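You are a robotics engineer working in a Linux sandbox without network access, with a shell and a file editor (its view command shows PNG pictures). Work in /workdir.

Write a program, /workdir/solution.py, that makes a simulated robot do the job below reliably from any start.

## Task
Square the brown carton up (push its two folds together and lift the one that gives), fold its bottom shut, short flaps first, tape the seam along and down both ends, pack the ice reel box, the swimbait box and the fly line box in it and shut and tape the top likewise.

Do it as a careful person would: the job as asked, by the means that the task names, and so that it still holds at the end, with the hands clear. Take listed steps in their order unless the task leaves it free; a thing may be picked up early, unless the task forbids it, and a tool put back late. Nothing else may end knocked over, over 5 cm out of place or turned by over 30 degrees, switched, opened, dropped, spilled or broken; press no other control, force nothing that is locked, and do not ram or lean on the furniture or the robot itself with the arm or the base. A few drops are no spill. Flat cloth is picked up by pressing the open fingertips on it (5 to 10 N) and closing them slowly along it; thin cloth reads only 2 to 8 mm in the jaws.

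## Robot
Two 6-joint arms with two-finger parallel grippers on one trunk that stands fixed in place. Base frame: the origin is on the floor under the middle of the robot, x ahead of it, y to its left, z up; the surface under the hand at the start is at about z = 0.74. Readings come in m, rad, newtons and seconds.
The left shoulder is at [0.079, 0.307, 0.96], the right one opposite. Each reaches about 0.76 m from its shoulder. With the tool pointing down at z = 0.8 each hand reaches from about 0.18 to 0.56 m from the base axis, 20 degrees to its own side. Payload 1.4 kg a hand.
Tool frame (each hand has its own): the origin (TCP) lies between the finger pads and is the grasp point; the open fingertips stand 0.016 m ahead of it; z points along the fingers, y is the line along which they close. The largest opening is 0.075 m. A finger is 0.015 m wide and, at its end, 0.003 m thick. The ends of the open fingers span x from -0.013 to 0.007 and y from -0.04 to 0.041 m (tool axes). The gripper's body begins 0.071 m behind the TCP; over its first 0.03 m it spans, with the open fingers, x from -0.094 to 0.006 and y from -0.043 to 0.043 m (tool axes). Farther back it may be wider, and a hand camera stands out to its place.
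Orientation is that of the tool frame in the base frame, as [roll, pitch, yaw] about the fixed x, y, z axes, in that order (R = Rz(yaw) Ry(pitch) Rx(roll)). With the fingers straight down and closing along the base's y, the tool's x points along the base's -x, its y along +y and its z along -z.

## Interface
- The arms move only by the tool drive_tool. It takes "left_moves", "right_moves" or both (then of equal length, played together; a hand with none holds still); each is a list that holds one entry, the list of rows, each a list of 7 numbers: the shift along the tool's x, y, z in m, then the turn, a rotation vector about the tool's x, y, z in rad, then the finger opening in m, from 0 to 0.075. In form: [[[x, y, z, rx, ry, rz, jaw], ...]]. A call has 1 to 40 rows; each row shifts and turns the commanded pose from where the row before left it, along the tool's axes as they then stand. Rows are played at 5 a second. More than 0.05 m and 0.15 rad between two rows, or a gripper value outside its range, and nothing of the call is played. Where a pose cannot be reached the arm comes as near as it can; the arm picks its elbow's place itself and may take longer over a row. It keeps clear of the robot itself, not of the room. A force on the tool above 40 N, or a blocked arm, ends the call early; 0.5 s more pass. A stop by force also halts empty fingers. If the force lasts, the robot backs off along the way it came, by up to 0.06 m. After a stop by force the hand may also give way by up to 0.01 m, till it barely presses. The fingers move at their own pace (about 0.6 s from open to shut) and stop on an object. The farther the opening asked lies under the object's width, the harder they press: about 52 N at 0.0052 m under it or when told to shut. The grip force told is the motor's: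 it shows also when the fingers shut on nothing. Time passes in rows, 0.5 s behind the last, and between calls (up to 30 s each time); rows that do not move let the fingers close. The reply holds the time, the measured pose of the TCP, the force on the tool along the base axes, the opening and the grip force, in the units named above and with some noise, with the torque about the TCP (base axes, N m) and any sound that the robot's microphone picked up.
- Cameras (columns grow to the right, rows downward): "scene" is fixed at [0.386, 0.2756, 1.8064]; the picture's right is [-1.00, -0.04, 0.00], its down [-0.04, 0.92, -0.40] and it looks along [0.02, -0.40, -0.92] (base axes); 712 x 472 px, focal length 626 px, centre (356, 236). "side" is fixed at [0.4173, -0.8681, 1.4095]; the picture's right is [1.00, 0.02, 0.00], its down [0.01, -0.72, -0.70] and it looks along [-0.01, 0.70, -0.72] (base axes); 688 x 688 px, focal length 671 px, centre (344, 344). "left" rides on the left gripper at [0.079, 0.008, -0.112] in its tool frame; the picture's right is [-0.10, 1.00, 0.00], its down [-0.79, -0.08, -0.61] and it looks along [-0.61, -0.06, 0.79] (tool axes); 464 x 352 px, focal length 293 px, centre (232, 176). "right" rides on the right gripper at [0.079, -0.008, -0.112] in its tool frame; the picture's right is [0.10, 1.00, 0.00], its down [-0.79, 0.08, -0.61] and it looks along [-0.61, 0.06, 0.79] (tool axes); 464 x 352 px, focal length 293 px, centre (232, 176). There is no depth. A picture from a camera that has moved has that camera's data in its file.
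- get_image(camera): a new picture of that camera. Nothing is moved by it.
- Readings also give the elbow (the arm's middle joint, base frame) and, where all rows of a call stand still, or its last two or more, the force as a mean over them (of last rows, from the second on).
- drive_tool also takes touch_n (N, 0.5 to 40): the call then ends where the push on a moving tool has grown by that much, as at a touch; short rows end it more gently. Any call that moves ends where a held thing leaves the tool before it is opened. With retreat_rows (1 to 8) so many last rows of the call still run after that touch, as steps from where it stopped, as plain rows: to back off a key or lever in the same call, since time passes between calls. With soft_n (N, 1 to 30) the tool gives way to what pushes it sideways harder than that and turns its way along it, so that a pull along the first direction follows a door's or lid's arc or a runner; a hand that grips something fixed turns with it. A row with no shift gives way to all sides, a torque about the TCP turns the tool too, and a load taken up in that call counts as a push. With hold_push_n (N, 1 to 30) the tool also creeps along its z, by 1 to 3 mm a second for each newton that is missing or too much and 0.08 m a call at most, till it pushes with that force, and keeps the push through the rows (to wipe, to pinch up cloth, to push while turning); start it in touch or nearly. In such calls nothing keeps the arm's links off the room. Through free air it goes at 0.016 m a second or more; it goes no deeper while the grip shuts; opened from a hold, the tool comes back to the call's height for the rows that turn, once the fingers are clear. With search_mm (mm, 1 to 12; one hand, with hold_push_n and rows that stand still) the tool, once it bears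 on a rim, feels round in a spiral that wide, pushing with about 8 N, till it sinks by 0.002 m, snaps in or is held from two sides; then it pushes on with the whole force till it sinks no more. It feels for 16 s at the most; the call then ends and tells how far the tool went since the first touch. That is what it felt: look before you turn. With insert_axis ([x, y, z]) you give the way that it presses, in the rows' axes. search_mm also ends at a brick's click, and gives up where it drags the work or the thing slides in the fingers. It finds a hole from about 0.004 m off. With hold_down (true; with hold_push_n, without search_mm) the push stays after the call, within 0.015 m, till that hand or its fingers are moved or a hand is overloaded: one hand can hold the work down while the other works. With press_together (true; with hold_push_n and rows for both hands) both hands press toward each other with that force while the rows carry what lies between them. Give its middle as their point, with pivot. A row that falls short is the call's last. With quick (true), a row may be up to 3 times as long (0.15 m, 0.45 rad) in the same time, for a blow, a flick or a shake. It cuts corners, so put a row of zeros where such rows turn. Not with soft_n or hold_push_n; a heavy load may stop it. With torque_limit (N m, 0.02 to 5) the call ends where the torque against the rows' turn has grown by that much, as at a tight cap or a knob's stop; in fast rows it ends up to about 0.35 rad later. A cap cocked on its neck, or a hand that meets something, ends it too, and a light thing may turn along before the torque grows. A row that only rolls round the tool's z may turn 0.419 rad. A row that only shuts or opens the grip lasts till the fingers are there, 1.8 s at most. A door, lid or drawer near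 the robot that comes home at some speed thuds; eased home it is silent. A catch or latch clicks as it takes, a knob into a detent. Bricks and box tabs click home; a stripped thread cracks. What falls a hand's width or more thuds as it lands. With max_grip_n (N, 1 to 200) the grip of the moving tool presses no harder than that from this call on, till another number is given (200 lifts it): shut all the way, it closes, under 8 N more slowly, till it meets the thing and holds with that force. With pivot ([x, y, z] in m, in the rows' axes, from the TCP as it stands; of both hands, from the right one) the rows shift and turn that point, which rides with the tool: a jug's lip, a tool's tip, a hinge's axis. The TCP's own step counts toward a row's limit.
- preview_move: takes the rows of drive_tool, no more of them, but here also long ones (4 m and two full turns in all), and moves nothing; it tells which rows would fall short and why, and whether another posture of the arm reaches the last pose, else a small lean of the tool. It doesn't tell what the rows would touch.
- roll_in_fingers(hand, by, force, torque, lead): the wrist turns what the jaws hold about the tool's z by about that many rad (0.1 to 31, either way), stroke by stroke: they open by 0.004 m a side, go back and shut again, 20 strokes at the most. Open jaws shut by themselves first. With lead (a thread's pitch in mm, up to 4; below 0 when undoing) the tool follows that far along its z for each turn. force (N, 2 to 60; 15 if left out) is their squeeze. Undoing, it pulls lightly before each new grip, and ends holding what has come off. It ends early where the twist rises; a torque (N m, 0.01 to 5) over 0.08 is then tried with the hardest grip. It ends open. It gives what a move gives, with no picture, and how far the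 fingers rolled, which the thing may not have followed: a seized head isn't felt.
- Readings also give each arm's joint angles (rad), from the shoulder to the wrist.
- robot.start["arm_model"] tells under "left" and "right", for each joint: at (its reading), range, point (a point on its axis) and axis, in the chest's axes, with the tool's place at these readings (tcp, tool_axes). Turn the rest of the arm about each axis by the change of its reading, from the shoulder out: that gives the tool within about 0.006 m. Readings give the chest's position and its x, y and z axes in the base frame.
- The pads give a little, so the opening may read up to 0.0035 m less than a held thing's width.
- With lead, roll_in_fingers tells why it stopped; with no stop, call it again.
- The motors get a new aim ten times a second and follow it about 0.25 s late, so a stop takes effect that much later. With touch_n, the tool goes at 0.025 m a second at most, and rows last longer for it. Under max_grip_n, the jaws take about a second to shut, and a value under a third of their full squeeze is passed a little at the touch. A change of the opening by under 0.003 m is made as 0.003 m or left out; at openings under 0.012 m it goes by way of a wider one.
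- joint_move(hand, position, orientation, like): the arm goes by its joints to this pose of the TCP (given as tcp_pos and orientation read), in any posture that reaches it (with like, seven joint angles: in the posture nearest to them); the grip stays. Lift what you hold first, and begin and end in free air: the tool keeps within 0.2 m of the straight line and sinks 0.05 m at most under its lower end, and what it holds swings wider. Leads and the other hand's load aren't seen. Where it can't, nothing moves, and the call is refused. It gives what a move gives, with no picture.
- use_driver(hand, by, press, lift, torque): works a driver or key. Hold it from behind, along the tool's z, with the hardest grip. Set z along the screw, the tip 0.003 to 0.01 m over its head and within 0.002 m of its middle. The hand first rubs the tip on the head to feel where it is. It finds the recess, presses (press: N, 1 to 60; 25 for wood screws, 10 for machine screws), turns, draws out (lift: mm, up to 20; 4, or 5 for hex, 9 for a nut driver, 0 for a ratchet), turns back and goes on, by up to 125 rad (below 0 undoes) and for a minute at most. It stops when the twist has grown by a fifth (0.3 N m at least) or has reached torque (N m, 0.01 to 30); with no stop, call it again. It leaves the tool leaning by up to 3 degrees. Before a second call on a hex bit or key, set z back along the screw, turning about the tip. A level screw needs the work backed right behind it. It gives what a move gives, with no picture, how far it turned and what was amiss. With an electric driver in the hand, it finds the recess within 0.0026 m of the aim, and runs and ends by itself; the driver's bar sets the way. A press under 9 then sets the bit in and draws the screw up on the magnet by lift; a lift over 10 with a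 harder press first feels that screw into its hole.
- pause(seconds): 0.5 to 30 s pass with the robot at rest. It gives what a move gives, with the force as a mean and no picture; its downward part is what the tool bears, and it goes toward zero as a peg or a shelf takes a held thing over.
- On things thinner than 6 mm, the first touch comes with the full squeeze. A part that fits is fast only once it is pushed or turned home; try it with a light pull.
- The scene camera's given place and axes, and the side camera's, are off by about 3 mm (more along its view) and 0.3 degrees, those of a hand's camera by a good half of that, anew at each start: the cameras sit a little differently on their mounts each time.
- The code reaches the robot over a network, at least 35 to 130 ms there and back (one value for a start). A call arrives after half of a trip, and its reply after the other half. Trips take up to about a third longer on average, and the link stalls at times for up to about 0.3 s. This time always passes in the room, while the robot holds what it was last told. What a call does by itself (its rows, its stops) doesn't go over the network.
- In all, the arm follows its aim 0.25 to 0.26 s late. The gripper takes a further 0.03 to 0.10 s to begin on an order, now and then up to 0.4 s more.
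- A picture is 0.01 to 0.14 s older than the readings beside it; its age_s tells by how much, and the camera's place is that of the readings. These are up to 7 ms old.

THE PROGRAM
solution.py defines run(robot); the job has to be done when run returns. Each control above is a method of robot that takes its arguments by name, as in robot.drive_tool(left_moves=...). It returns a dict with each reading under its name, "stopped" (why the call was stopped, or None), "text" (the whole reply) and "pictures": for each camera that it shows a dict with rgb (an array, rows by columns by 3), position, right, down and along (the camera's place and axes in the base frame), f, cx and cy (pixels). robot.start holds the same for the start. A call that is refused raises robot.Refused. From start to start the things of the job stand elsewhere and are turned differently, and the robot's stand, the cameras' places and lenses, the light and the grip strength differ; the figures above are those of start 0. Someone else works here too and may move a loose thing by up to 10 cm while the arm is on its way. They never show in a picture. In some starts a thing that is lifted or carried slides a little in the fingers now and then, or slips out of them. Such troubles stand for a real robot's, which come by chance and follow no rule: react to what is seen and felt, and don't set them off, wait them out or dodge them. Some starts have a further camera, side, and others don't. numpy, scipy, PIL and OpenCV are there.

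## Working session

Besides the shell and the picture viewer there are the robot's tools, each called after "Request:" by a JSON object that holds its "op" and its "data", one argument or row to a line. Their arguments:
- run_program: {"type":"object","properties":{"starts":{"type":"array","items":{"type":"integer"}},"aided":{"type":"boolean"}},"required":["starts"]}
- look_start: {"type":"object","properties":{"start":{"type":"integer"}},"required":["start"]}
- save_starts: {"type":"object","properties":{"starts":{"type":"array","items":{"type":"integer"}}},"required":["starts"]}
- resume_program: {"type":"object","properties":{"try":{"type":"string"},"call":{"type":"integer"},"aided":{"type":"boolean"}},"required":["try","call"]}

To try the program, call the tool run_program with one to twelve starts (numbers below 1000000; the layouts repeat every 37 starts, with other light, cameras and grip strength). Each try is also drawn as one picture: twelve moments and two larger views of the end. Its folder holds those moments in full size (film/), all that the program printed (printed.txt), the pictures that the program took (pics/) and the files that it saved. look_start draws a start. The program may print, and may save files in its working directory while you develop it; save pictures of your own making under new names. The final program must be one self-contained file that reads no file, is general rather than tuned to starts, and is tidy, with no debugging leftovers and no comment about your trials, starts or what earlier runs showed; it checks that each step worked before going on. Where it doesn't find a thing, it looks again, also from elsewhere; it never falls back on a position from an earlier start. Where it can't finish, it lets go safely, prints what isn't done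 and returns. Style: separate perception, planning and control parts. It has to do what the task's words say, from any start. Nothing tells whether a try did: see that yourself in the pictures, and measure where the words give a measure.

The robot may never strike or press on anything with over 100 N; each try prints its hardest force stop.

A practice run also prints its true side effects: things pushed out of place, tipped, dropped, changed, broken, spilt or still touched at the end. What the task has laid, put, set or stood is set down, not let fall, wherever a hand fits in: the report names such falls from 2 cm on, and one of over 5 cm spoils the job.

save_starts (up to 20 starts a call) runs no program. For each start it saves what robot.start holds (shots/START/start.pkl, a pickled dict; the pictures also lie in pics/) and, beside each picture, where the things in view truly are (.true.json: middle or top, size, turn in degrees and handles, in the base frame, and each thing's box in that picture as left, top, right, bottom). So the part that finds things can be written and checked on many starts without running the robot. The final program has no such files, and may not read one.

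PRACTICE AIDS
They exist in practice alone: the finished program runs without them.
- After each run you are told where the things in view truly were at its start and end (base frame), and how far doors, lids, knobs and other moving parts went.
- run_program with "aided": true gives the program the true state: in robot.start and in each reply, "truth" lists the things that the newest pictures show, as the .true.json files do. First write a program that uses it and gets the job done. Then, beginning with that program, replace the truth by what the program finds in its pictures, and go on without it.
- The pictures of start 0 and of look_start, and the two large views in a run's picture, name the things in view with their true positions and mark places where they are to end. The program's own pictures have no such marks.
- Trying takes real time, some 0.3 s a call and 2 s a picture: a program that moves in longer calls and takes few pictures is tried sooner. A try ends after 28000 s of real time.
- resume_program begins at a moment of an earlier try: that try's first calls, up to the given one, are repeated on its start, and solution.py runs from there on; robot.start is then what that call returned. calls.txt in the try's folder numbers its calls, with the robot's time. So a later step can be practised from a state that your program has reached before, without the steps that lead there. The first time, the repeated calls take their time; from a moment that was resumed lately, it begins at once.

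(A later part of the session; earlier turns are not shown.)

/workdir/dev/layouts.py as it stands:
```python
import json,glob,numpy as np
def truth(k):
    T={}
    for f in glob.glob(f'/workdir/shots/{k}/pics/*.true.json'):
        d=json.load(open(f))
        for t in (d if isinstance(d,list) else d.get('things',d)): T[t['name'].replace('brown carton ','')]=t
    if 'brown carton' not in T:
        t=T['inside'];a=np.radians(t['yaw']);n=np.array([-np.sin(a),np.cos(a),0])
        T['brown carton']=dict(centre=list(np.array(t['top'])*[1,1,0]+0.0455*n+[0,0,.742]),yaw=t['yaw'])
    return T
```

```bash
cd /workdir; cat src/10_geometry.py src/20_arm.py src/22_shapes.py
```

```text
import itertools

import cv2
import numpy as np
from scipy import ndimage, optimize
from scipy.spatial.transform import Rotation

# ----------------------------------------------------------------------------------------------
# Geometry: poses are 4 x 4 matrices in the base frame (or stacks of them), lengths in m, angles in rad
# ----------------------------------------------------------------------------------------------

X, Y, Z = np.eye(3)
DEG = np.pi / 180
HANDS = ("left", "right")
SIDE = {"left": 1.0, "right": -1.0}
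OTHER = {"left": "right", "right": "left"}


def vec(*values):
    return np.array(values, float)


def unit(v):
    return v / np.linalg.norm(v, axis=-1, keepdims=True)


def dot(a, b):
    return np.sum(a * b, axis=-1)


def cross(a, b):
    return a[..., [1, 2, 0]] * b[..., [2, 0, 1]] - a[..., [2, 0, 1]] * b[..., [1, 2, 0]]


def wrap(angle, period=2 * np.pi):
    return (angle + period / 2) % period - period / 2


def swung(first, second, angle):
    """The direction that lies so far from the first toward the second, which is square to it."""
    angle = np.asarray(angle)[..., None]
    return np.cos(angle) * first + np.sin(angle) * second


def heading(direction):
    return np.arctan2(direction[..., 1], direction[..., 0])


def rot(rotvec):
    rotvec = np.asarray(rotvec, float)
    if rotvec.ndim == 1:
        return cv2.Rodrigues(rotvec)[0]
    return Rotation.from_rotvec(rotvec.reshape(-1, 3)).as_matrix().reshape(rotvec.shape + (3,))


def rotvec_of(matrix):
    return Rotation.from_matrix(matrix[:3, :3]).as_rotvec()


def pose(position=(0, 0, 0), axes=np.eye(3)):
    result = np.zeros(np.broadcast_shapes(np.shape(position)[:-1], axes.shape[:-2]) + (4, 4))
    result[..., :3, :3], result[..., :3, 3], result[..., 3, 3] = axes, position, 1
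    return result


def upright(position, yaw):
    return pose(position, rot(np.asarray(yaw)[..., None] * Z))


def inverse(frame):
    axes = np.swapaxes(frame[..., :3, :3], -1, -2)
    return pose(-dot(axes, frame[..., None, :3, 3]), axes)


def apply(frame, points):
    """One point, or rows of points, carried from a frame (or from each of a stack) into its parent."""
    points = np.asarray(points, float)
    origin = frame[..., :3, 3] if points.ndim == 1 else frame[..., None, :3, 3]
    return points @ np.swapaxes(frame[..., :3, :3], -1, -2) + origin


def shifted(frame, by):
    return pose(frame[..., :3, 3] + by, frame[..., :3, :3])


def turned(frame, rotvec, about):
    return pose(about, rot(rotvec)) @ shifted(frame, -np.asarray(about))


def between(first, second, share):
    share = np.asarray(share)[..., None]
    turn = rotvec_of(first[:3, :3].T @ second[:3, :3])
    return pose(first[:3, 3] + share * (second[:3, 3] - first[:3, 3]), first[:3, :3] @ rot(share * turn))


def gap(first, second):
    """Distance and angle between two poses."""
    cosine = (np.sum(first[..., :3, :3] * second[..., :3, :3], axis=(-1, -2)) - 1) / 2
    return np.linalg.norm(second[..., :3, 3] - first[..., :3, 3], axis=-1), np.arccos(np.clip(cosine, -1, 1))


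def tool_axes(along, toward_camera):
    """Tool orientation with the fingers along one direction and the tool's x nearest to another."""
    y = unit(cross(along, toward_camera))
    z = np.broadcast_to(unit(along), y.shape)
    return np.stack([cross(y, z), y, z], axis=-1)


def placed(point, axes, at):
    """The pose with these axes that brings one of its own points to a place."""
    return pose(at - dot(axes, np.asarray(point)[..., None, :]), axes)


def grid(*ranges):
    """All combinations of the values, as one flat array for each range."""
    return [values.ravel() for values in np.meshgrid(*ranges, indexing="ij")]


# ----------------------------------------------------------------------------------------------
# The arm's kinematics
# ----------------------------------------------------------------------------------------------

ARM_BASE = {"left": vec(0.06, 0.3, 0.96), "right": vec(0.06, -0.3, 0.96)}
SHOULDER_OFFSET, UPPER_ARM, FOREARM, FOREARM_BEND, WRIST_LINK = 0.02, 0.264, 0.2522, 0.2403, 0.074
WRIST_IN_TOOL = vec(-0.044, 0, -0.1663)
TIP = vec(-0.003, 0, 0.016)
JOINT_LOW = vec(-2.58, -1.535, 0.30, -1.535, -1.535, -2.059)
JOINT_HIGH = vec(2.58, 2.059, 3.054, 1.535, 1.535, 2.059)
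JOINT_STIFFNESS = vec(320, 400, 300, 15, 15, 15)


def arm_posture(hand, tool):
    """Joint angles (yaw, shoulder, elbow, wrist pitch, wrist yaw, roll) and the arm's corner points."""
    centre = apply(tool, WRIST_IN_TOOL)
    yaw = heading(centre - ARM_BASE[hand])
    out = swung(X, Y, yaw)
    along = tool[..., :3, 2]
    pitch = np.arctan2(dot(along, out), along[..., 2]) % (2 * np.pi)
    link, axis = swung(Z, out, pitch), swung(Z, out, pitch - np.pi / 2)
    wrist_yaw = np.arctan2(dot(cross(link, along), axis), dot(link, along))
    roll = np.arctan2(dot(tool[..., :3, 1], axis), -dot(tool[..., :3, 0], axis))
    shoulder = ARM_BASE[hand] + SHOULDER_OFFSET * out
    wrist = centre - WRIST_LINK * link
    span = wrist - shoulder
    cosine = (dot(span, span) - UPPER_ARM ** 2 - FOREARM ** 2) / (2 * UPPER_ARM * FOREARM)
    bend = np.arccos(np.clip(cosine, -1, 1))
    lift = np.arctan2(dot(span, out), span[..., 2]) - np.arctan2(FOREARM * np.sin(bend),
                                                                 UPPER_ARM + FOREARM * np.cos(bend))
    elbow = shoulder + UPPER_ARM * swung(Z, out, lift)
    bend = bend + FOREARM_BEND
    joints = [yaw, lift, bend - 2 * np.maximum(cosine - 1, 0), pitch - lift - bend, wrist_yaw, roll]
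    return np.stack(joints, axis=-1), (shoulder, elbow, wrist, centre)


def reach_margin(hand, tool):
    """How far the nearest joint is from its end; below zero where the pose is out of reach."""
    joints = arm_posture(hand, tool)[0]
    return np.minimum(joints - JOINT_LOW, JOINT_HIGH - joints).min(axis=-1)


def arm_forward(hand, joints):
    """Tool pose for these joint angles, with a point on each joint's axis and the axes."""
    yaw, lift, bend, wrist_pitch, wrist_yaw, roll = np.moveaxis(joints, -1, 0)
    out = swung(X, Y, yaw)
    across = cross(Z, out)
    pitch = lift + bend + wrist_pitch
    link, axis = swung(Z, out, pitch), swung(Z, out, pitch - np.pi / 2)
    shoulder = ARM_BASE[hand] + SHOULDER_OFFSET * out
    elbow = shoulder + UPPER_ARM * swung(Z, out, lift)
    wrist = elbow + FOREARM * swung(Z, out, lift + bend - FOREARM_BEND)
    centre = wrist + WRIST_LINK * link
    along = swung(link, cross(axis, link), wrist_yaw)
    axes = tool_axes(along, swung(-axis, cross(axis, along), roll))
    points = np.stack([shoulder - SHOULDER_OFFSET * out, shoulder, elbow, wrist, centre, centre], axis=-2)
    turns = np.stack([Z + 0 * out, across, across, across, axis, along], axis=-2)
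    return placed(WRIST_IN_TOOL, axes, centre), points, turns


def pressing(hand, tool, force, point=TIP):
    """The pose to command so that the soft joints hold the tool here while its point pushes with a force."""
    joints = arm_posture(hand, tool)[0]
    _, points, turns = arm_forward(hand, joints)
    torques = cross(turns, apply(tool, point) - points) @ force
    return arm_forward(hand, joints + torques / JOINT_STIFFNESS)[0]


# ----------------------------------------------------------------------------------------------
# Shapes of the things. A carton's frame lies amid its walls, x along the seam, z toward the end at work
# ----------------------------------------------------------------------------------------------

TABLE = 0.74
BOARD, FLAP = 0.0035, 0.0764
INSIDE = vec(0.22, 0.15)
SHORT, LONG = (X, -X), (Y, -Y)
CORNERS = np.column_stack(grid(*[[-1, 1]] * 3))


class Block:
    """A box."""

    def __init__(self, frame, size):
        self.frame, self.half = frame, np.asarray(size, float) / 2

    def moved(self, frame):
        return Block(frame @ self.frame, 2 * self.half)

    def corners(self):
        return apply(self.frame, CORNERS * self.half)

    def distance(self, points):
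        beyond = np.abs(apply(inverse(self.frame), points)) - self.half
        return np.linalg.norm(np.maximum(beyond, 0), axis=-1) + np.minimum(beyond.max(axis=-1), 0)

    def balls(self, pitch=0.04):
        """Balls that fill the box, for when it is carried."""
        radius = min(self.half.min(), pitch / 2)
        ticks = [np.linspace(radius - h, h - radius, int(np.ceil(2 * (h - radius) / pitch)) + 1) for h in self.half]
        points = np.column_stack(grid(*ticks))
        return np.column_stack([apply(self.frame, points), np.full(len(points), radius)])


def moved(frame, blocks):
    return [block.moved(frame) for block in blocks]


def crease(side):
    """The middle of the upper crease of the wall that faces this way."""
    return side * (np.append(INSIDE, 0) + BOARD) / 2 + Z * (0.0467 if side[0] else 0.0506)


def span(side):
    return INSIDE[1] if side[0] else INSIDE[0]


def wall(side):
    return Block(pose(crease(side) * (1, 1, 0), np.column_stack([Z, cross(side, Z), side])),
                 (2 * crease(side)[2], span(side), BOARD))


def flap(side, angle, end=1):
    """A flap of the upper (1) or lower (-1) end; its x runs out from the crease and its z faces outward."""
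    out, face = swung(end * Z, -side, angle), swung(side, end * Z, angle)
    return Block(pose(crease(side) * (1, 1, end) + out * FLAP / 2, np.column_stack([out, cross(face, out), face])),
                 (FLAP, span(side) - 2 * BOARD, BOARD))


def carton(upper=(0, 0, 0, 0), lower=(0, 0, 0, 0), lean=0.0):
    """Walls and flaps. The angles are those of the short and then the long flaps; lean skews the walls."""
    hinge = -INSIDE[1] / 2 * Y
    top = turned(pose(), lean * Z, hinge)[:3, :3] @ (INSIDE[1] * Y) - INSIDE[1] * Y
    blocks = []
    for side, high, low in zip(SHORT + LONG, upper, lower):
        if side[0]:
            place = turned(pose(), lean * Z, hinge + side * INSIDE[0] / 2)
        else:
            place = pose(top * max(side[1], 0))
        blocks += moved(shifted(place, -top / 2), [wall(side), flap(side, high), flap(side, low, -1)])
    return blocks


def lying(place, opened):
    """Carton frame and lean where it lies on a long wall. The place's x runs to the fold that lifts."""
    height = BOARD + INSIDE[1] / 2 * np.sin(opened)
    frame = place @ pose(height * Z + INSIDE[1] / 2 * np.cos(opened) * X, np.column_stack([X, Z, -Y]))
    return frame, opened - np.pi / 2


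def lying_carton(place, opened):
    frame, lean = lying(place, opened)
    return moved(frame, carton(lean=lean))
```

```bash
cd /workdir; cat src/25_clearance.py src/30_vision.py; cat dev/cal1.py dev/vis.py
```

```text
# ----------------------------------------------------------------------------------------------
# Planning: clearance and free paths. Arms are sets of balls, obstacles are blocks
# ----------------------------------------------------------------------------------------------

OPEN = 0.075
FINGER_BALLS = np.array(
    [(x, 0.002, 0.012, 0.004) for x in (-0.009, 0.001)]
    + [(x, 0.003, -0.002, 0.005) for x in (-0.018, -0.008, 0.001)]
    + [(x, 0.005, -0.02, 0.007) for x in (-0.031, -0.016, -0.001)]
    + [(x, 0.008, -0.04, 0.009) for x in (-0.05, -0.027, -0.004)]
    + [(x, 0.011, -0.064, 0.012) for x in (-0.09, -0.062, -0.034, -0.006)])
PALM_BALLS = np.array(
    [(x, y, -0.083, 0.016) for x in (-0.082, -0.044, -0.008) for y in (-0.03, 0, 0.03)]
    + [(-0.044, 0, -0.11, 0.031), (-0.044, 0, -0.14, 0.031), (-0.085, 0, -0.11, 0.018)]
    + [(x, 0, -0.123, 0.009) for x in (0, 0.02, 0.04, 0.06)] + [(0.085, 0, -0.123, 0.018)])
LINK_RADII = vec(0.036, 0.036, 0.045, 0.04, 0.04, 0.04, 0.04, 0.05, 0.04, 0.04, 0.04)
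TABLE_BLOCK = Block(pose((0.6, 0, TABLE - 0.25)), (1.0, 2.4, 0.5))
TRUNK = [Block(pose((0, 0, 0.83)), (0.32, 0.88, 0.07)), Block(pose((-0.02, 0, 1.3)), (0.09, 0.09, 1.0))]


def with_radii(points, radii):
    return np.concatenate([points, np.broadcast_to(radii[:, None], points.shape[:-1] + (1,))], axis=-1)


def moved_balls(frame, balls):
    return with_radii(apply(frame, balls[:, :3]), balls[:, 3])


def finger_balls(opening):
    one = FINGER_BALLS + (0, opening / 2, 0, 0)
    return np.vstack([one, one * (1, -1, 1, 1)])


def body_balls(hand, tool):
    """The hand behind the fingers, the wrist and the arm."""
    joints, (shoulder, elbow, wrist, centre) = arm_posture(hand, tool)
    motor = centre + 0.035 * swung(Z, swung(X, Y, joints[..., 0]), joints[..., 1:4].sum(axis=-1) - np.pi / 2)
    links = [centre, motor] + [wrist + share * (elbow - wrist) for share in np.linspace(0, 1, 6)]
    links += [elbow + share * (shoulder - elbow) for share in (0.25, 0.5, 0.75)]
    return np.concatenate([moved_balls(tool, PALM_BALLS), with_radii(np.stack(links, axis=-2), LINK_RADII)], axis=-2)


def arm_balls(hand, tool, opening, load=None):
    balls = finger_balls(opening) if load is None else np.vstack([finger_balls(opening), load])
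    return np.concatenate([moved_balls(tool, balls), body_balls(hand, tool)], axis=-2)


def clearance(balls, blocks):
    gaps = [(block.distance(balls[..., :3]) - balls[..., 3]).min(axis=-1) for block in blocks]
    return np.min(gaps, axis=0) if gaps else np.ones(balls.shape[:-2])


def spacing(first, second):
    """Smallest gap between two sets of balls."""
    a, b = first[..., :3], second[..., :3]
    squares = dot(a, a)[..., None] + dot(b, b)[..., None, :] - 2 * a @ np.swapaxes(b, -1, -2)
    return (np.sqrt(np.abs(squares)) - first[..., 3, None] - second[..., None, :, 3]).min(axis=(-1, -2))


def joint_line(start, end, step=0.04):
    count = int(np.ceil(np.abs((end - start) * (1, 1, 1, 0.6, 0.5, 0.4)).max() / step)) + 1
    return np.linspace(start, end, count + 1)[1:]


def free_path(hand, start, goal, room, wanted=0.025, attempts=1500):
    """Tool poses along a way by the joints that keeps room(tools) over the wanted clearance, or None.

    Close to either end the way may be as tight as that end is.
    """
    ends = [np.clip(arm_posture(hand, tool)[0], JOINT_LOW + 0.02, JOINT_HIGH - 0.02) for tool in (start, goal)]
    tight = [(tool, room(tool) - 0.002) for tool in (start, goal)]

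    def is_open(first, second):
        line = joint_line(first, second)
        tools = arm_forward(hand, line)[0]
        need = np.min([least + 0.15 * np.maximum(gap(tools, end)[0] - 0.01, 0) for end, least in tight], axis=0)
        ahead = dot(apply(tools, WRIST_IN_TOOL) - ARM_BASE[hand], swung(X, Y, line[:, 0]))
        return np.all(room(tools) >= np.minimum(need, wanted)) and ahead.min() > 0.08

    random = np.random.default_rng(0)
    trees = [[[end]] for end in ends]
    way = ends if is_open(*ends) else None
    for attempt in range(attempts):
        if way is not None:
            break
        grown, other = trees[attempt % 2], trees[1 - attempt % 2]
        branch = grown[random.integers(len(grown))]
        step = random.normal(size=6) * (0.5, 0.5, 0.5, 1, 1, 1) - (0, 0.3, 0.2, 0, 0, 0)
        joints = np.clip(branch[-1] + step * random.choice([0.1, 0.3, 0.6]), JOINT_LOW + 0.08, JOINT_HIGH - 0.08)
        if is_open(branch[-1], joints):
            grown.append(branch + [joints])
            for twig in sorted(other, key=lambda b: np.linalg.norm(b[-1] - joints))[:2]:
                if way is None and is_open(joints, twig[-1]):
                    way = (grown[-1] + twig[::-1])[::1 - 2 * (attempt % 2)]
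    if way is None:
        return None
    path, at = [], 0
    while at < len(way) - 1:
        to = next(k for k in range(len(way) - 1, at, -1) if k == at + 1 or is_open(way[at], way[k]))
        path += list(arm_forward(hand, joint_line(way[at], way[to]))[0])
        at = to
    return path + [goal]


# ----------------------------------------------------------------------------------------------
# Perception: pictures, colours and fitting outlines
# ----------------------------------------------------------------------------------------------

# Each colour is a line of (log red/green, log blue/green) values from pale to deep, with a tolerance.
COLOURS = {
    "card": ((0.27, -0.38), (0.40, -0.62), 0.13),
    "blue": ((-0.27, 0.46), (-0.70, 0.95), 0.17),
    "green": ((-0.36, -0.42), (-1.20, -0.95), 0.24),
    "yellow": ((0.20, -0.90), (0.32, -2.40), 0.19),
    "red": ((0.90, -0.10), (1.80, -0.20), 0.30),
    "orange": ((0.47, -0.85), (0.66, -1.50), 0.15),
}
EDGES = [(a, b) for a, b in itertools.combinations(range(8), 2) if np.abs(CORNERS[a] - CORNERS[b]).sum() == 2]


def sample(image, pixels):
    flat = pixels.reshape(-1, 2)[:, ::-1].T
    planes = image.reshape(*image.shape[:2], -1)
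    values = [ndimage.map_coordinates(planes[..., k], flat, order=1, mode="nearest") for k in range(planes.shape[2])]
    return np.stack(values, axis=-1).reshape(pixels.shape[:-1] + image.shape[2:])


class View:
    """A picture with its camera's pose and a mask of the parts in which the robot is not in the way."""

    def __init__(self, picture):
        self.rgb = np.asarray(picture["rgb"], np.float32)
        self.frame = pose(picture["position"], unit(np.array([picture[k] for k in ("right", "down", "along")])).T)
        self.focal, self.centre = picture["f"], vec(picture["cx"], picture["cy"]) - 0.5
        self.free = np.ones(self.rgb.shape[:2], np.uint8)
        smooth = cv2.GaussianBlur(self.rgb, (0, 0), 0.7) + 3
        self.chroma = np.log(smooth[..., [0, 2]] / smooth[..., 1:2])
        self.likeness = {}

    def like(self, colour):
        """For each pixel, from 0 to 1, how well it matches the colour."""
        if colour not in self.likeness:
            pale, deep, tolerance = map(np.float32, COLOURS[colour])
            share = np.clip(dot(self.chroma - pale, deep - pale) / dot(deep - pale, deep - pale), 0, 1)
            off = self.chroma - pale - share[..., None] * (deep - pale)
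            self.likeness[colour] = 1 / (1 + (dot(off, off) / tolerance ** 2) ** 2)
        return self.likeness[colour]

    def project(self, points, frame=None):
        local = apply(inverse(self.frame if frame is None else frame), points)
        return self.centre + self.focal * local[..., :2] / np.maximum(local[..., 2:], 0.01)

    def depth(self, points):
        return (points - self.frame[:3, 3]) @ self.frame[:3, 2]

    def rays(self, pixels):
        local = np.concatenate([(pixels - self.centre) / self.focal, np.ones(pixels.shape[:-1] + (1,))], axis=-1)
        return local @ self.frame[:3, :3].T

    def on_level(self, pixels, height):
        rays = self.rays(pixels)
        return self.frame[:3, 3] + rays * (height - self.frame[2, 3]) / np.minimum(rays[..., 2:], -1e-3)

    def lookup(self, image, pixels, outside=0):
        column, row = np.moveaxis(np.rint(pixels).astype(int), -1, 0)
        within = (column >= 0) & (column < image.shape[1]) & (row >= 0) & (row < image.shape[0])
        return np.where(within, image[row * within, column * within], outside)

    def cover(self, blocks):
        """The pixels that these blocks would cover."""
        mask = np.zeros_like(self.free)
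        for block in blocks:
            corners = block.corners()
            if self.depth(corners).max() > 0.02:
                cv2.fillConvexPoly(mask, cv2.convexHull(np.int32(8 * self.project(corners))), 1, shift=3)
        return mask

    def hide(self, balls, margin=2):
        """Leave out what lies behind these balls."""
        for pixel, depth, radius in zip(self.project(balls[:, :3]), self.depth(balls[:, :3]), balls[:, 3]):
            if depth > 0.03:
                cv2.circle(self.free, tuple(map(int, pixel)), int(self.focal * radius / depth + margin), 0, -1)


class Outline:
    """Points on the silhouette of some blocks, as one view would show it, with their outward normals."""

    def __init__(self, view, blocks, hidden=(), pitch=7):
        self.view = view
        owners, points, normals = [np.zeros(0, int)], [np.zeros((0, 3))], [np.zeros((0, 2))]
        for index, block in enumerate(blocks):
            facing = CORNERS * apply(inverse(block.frame), view.frame[:3, 3]) > block.half
            corners = view.project(block.corners())
            for a, b in EDGES:
                if facing[a][CORNERS[a] == CORNERS[b]].sum() != 1:
                    continue
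                length = np.linalg.norm(corners[b] - corners[a])
                count = int(min(length, 600) / pitch)
                normal = (corners[b] - corners[a])[::-1] * (1, -1) / max(length, 1e-6)
                shares = (np.arange(count)[:, None] + 0.5) / max(count, 1)
                owners.append(np.full(count, index))
                points.append((CORNERS[a] + shares * (CORNERS[b] - CORNERS[a])) * block.half)
                normals.append(np.tile(normal * np.sign(normal @ (corners[a] - corners.mean(axis=0))), (count, 1)))
        self.owners, self.points, self.normals = map(np.concatenate, (owners, points, normals))
        places = self.places(blocks)
        pixels, covered, free = view.project(places), view.cover(blocks), view.free & ~view.cover(hidden)
        keep = view.depth(places) > 0.03
        for out in (-3, 0, 3):
            keep &= view.lookup(free, pixels + out * self.normals) > 0
        for out in (2, 4):
            keep &= view.lookup(covered, pixels + out * self.normals) == 0
        self.owners, self.points, self.normals, self.pixels = (
            values[keep] for values in (self.owners, self.points, self.normals, pixels))
        self.edges, self.weights = self.pixels, np.zeros(len(self.pixels))

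    def places(self, blocks):
        frames = np.array([block.frame for block in blocks])[self.owners]
        return dot(frames[:, :3, :3], self.points[:, None]) + frames[:, :3, 3]

    def search(self, colour, reach):
        """Find along each normal where the colour ends, within so many pixels."""
        steps = np.arange(-reach - 3, reach + 4)
        lines = self.pixels[:, None] + steps[:, None] * self.normals[:, None]
        likeness = sample(self.view.like(colour), lines)
        free = ndimage.minimum_filter1d(self.view.lookup(self.view.free, lines), 7, axis=1)
        drops = (free * ndimage.correlate1d(likeness, vec(1, 1, 1, 0, -1, -1, -1) / 3, axis=1))[:, 3:-3]
        best = np.argmax(drops * (1 - 0.3 * (steps[3:-3] / reach) ** 2), axis=1)
        self.weights = np.clip(2 * drops[np.arange(len(best)), best] - 0.5, 0, 1)
        offsets = steps[3:-3][best].astype(float)
        for _ in range(2):
            across = offsets[:, None] + np.linspace(-2.5, 2.5, 11)
            rgb = sample(self.view.rgb, self.pixels[:, None] + across[..., None] * self.normals[:, None])
            contrast = unit(rgb[:, :2].mean(axis=1) - rgb[:, -2:].mean(axis=1) + 1e-3)
            contrast -= 0.8 * contrast.mean(axis=1, keepdims=True)
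            falls = np.maximum(-np.diff(dot(rgb, contrast[:, None]), axis=1), 1e-3) ** 2
            offsets = dot(falls, across[:, 1:] - 0.25) / falls.sum(axis=1)
        self.edges = self.pixels + offsets[:, None] * self.normals
        return self

    def misses(self, blocks, frame=None):
        """How many pixels the points lie beyond their edges."""
        return dot(self.view.project(self.places(blocks), frame) - self.edges, self.normals)


def adjust(misses, weights, values, expected, spread, width):
    """Robust Gauss-Newton steps toward small weighted misses, with a prior on the values."""
    base = misses(values)
    slopes = np.column_stack([(misses(values + 0.01 * step) - base) * 100 for step in np.diag(spread)])
    change, prior = np.zeros(len(values)), (values - expected) / spread
    for scale in width * vec(3, 2, 1.5, 1, 1, 1):
        trust = weights / (1 + ((base + slopes @ change) / scale) ** 2) ** 2 / width ** 2
        normal = slopes.T @ (slopes * trust[:, None]) + np.eye(len(values))
        change = -np.linalg.solve(normal, slopes.T @ (trust * base) + prior)
    return values + change * spread, np.sqrt(np.diag(np.linalg.inv(normal))) * spread


from vis import *
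import sys
out={};ims=[]
for s in(5,11):
    st=pickle.load(open(f'/workdir/shots/{s}/start.pkl','rb'));B=lying_carton(true_place(truth(s)),2*DEG)
    for h in HANDS:
        mount=inverse(pose(st[h+'_tcp_pos'],Rotation.from_euler('xyz',st[h+'_orientation']).as_matrix()))@View(st['pictures'][h]).frame
        for f in sorted(glob.glob(f'/workdir/runs/031_start{s}/pics/*{h}.png'))[1:]:
            v=View(load(f));tool=v.frame@inverse(mount);v.hide(moved_balls(tool,np.vstack([finger_balls(.075),PALM_BALLS[:9]])));x=np.zeros(6)
            cam=lambda x:tool@pose(x[:3],rot(x[3:]))@mount
            for reach in(30,20,12,6,4,3):
                v.frame=cam(x);o=Outline(v,B).search('card',reach)
                x,sd=adjust(lambda x:o.misses(B,cam(x)),o.weights,x,0*x,vec(.01,.01,.01,.07,.07,.07),max(reach/4,.7))
            m=o.misses(B,cam(x));q=arm_posture(h,tool)[0]
            print(s,h[0],f[-13:-10].strip('_/'),q.round(2),(1000*x[:3]).round(1),(x[3:]/DEG).round(1),'sd',(1000*sd[:3].max()).round(1),'n',len(m),(o.weights>.3).sum(),np.median(np.abs(m[o.weights>.3])).round(2))
            out.setdefault((s,h),[]).append((f,tool,x,sd,mount));ims.append(draw(v,[o]))
pickle.dump(out,open('/tmp/cal1.pkl','wb'));sheet(ims[::7][:8],4)
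import sys,json,glob,pickle,os;sys.path[:0]=['/workdir','/workdir/dev']
exec(''.join(open(f).read() for f in sorted(glob.glob('/workdir/src/[1-3]*.py'))))
np.set_printoptions(precision=3,suppress=True,linewidth=200)
from layouts import truth
def load(f):
    p=json.load(open(f[:-4]+'.json'));p['rgb']=cv2.imread(f)[...,::-1];return p
def draw(view,outlines=(),blocks=(),scale=1,mask=True):
    im=view.rgb[...,::-1].copy()
    if mask:im[view.free==0]*=.5
    im=cv2.resize(im.astype(np.uint8),None,fx=scale,fy=scale,interpolation=cv2.INTER_CUBIC);P=lambda p:tuple(int(v) for v in np.clip((p+.5)*scale*8-4,-1e5,1e5))
    for b in blocks:
        c=view.project(b.corners())
        for i,j in EDGES:cv2.line(im,P(c[i]),P(c[j]),(255,0,255),1,cv2.LINE_AA,3)
    for o in outlines:
        for p,e,w in zip(o.pixels,o.edges,o.weights):
            cv2.circle(im,P(p),8,(255,0,255),-1,cv2.LINE_AA,3)
            if w>.1:cv2.circle(im,P(e),8,(0,255,0),-1,cv2.LINE_AA,3)
    return im
def sheet(ims,cols,w=None,out='/workdir/v/a.jpg'):
    w=w or ims[0].shape[1];ims=[cv2.resize(i,(w,int(i.shape[0]*w/i.shape[1])),interpolation=cv2.INTER_AREA) for i in ims];rows=[]
    for k in range(0,len(ims),cols):
        r=ims[k:k+cols];h=max(i.shape[0] for i in r);R=np.zeros((h,w*cols,3),np.uint8)
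        for j,i in enumerate(r):R[:i.shape[0],j*w:j*w+w]=i
        rows.append(R)
    cv2.imwrite(out,np.vstack(rows),[1,88])
def true_place(T):
    c=T['brown carton'];return upright(vec(*c['centre'][:2],TABLE),c['yaw']*DEG)
```

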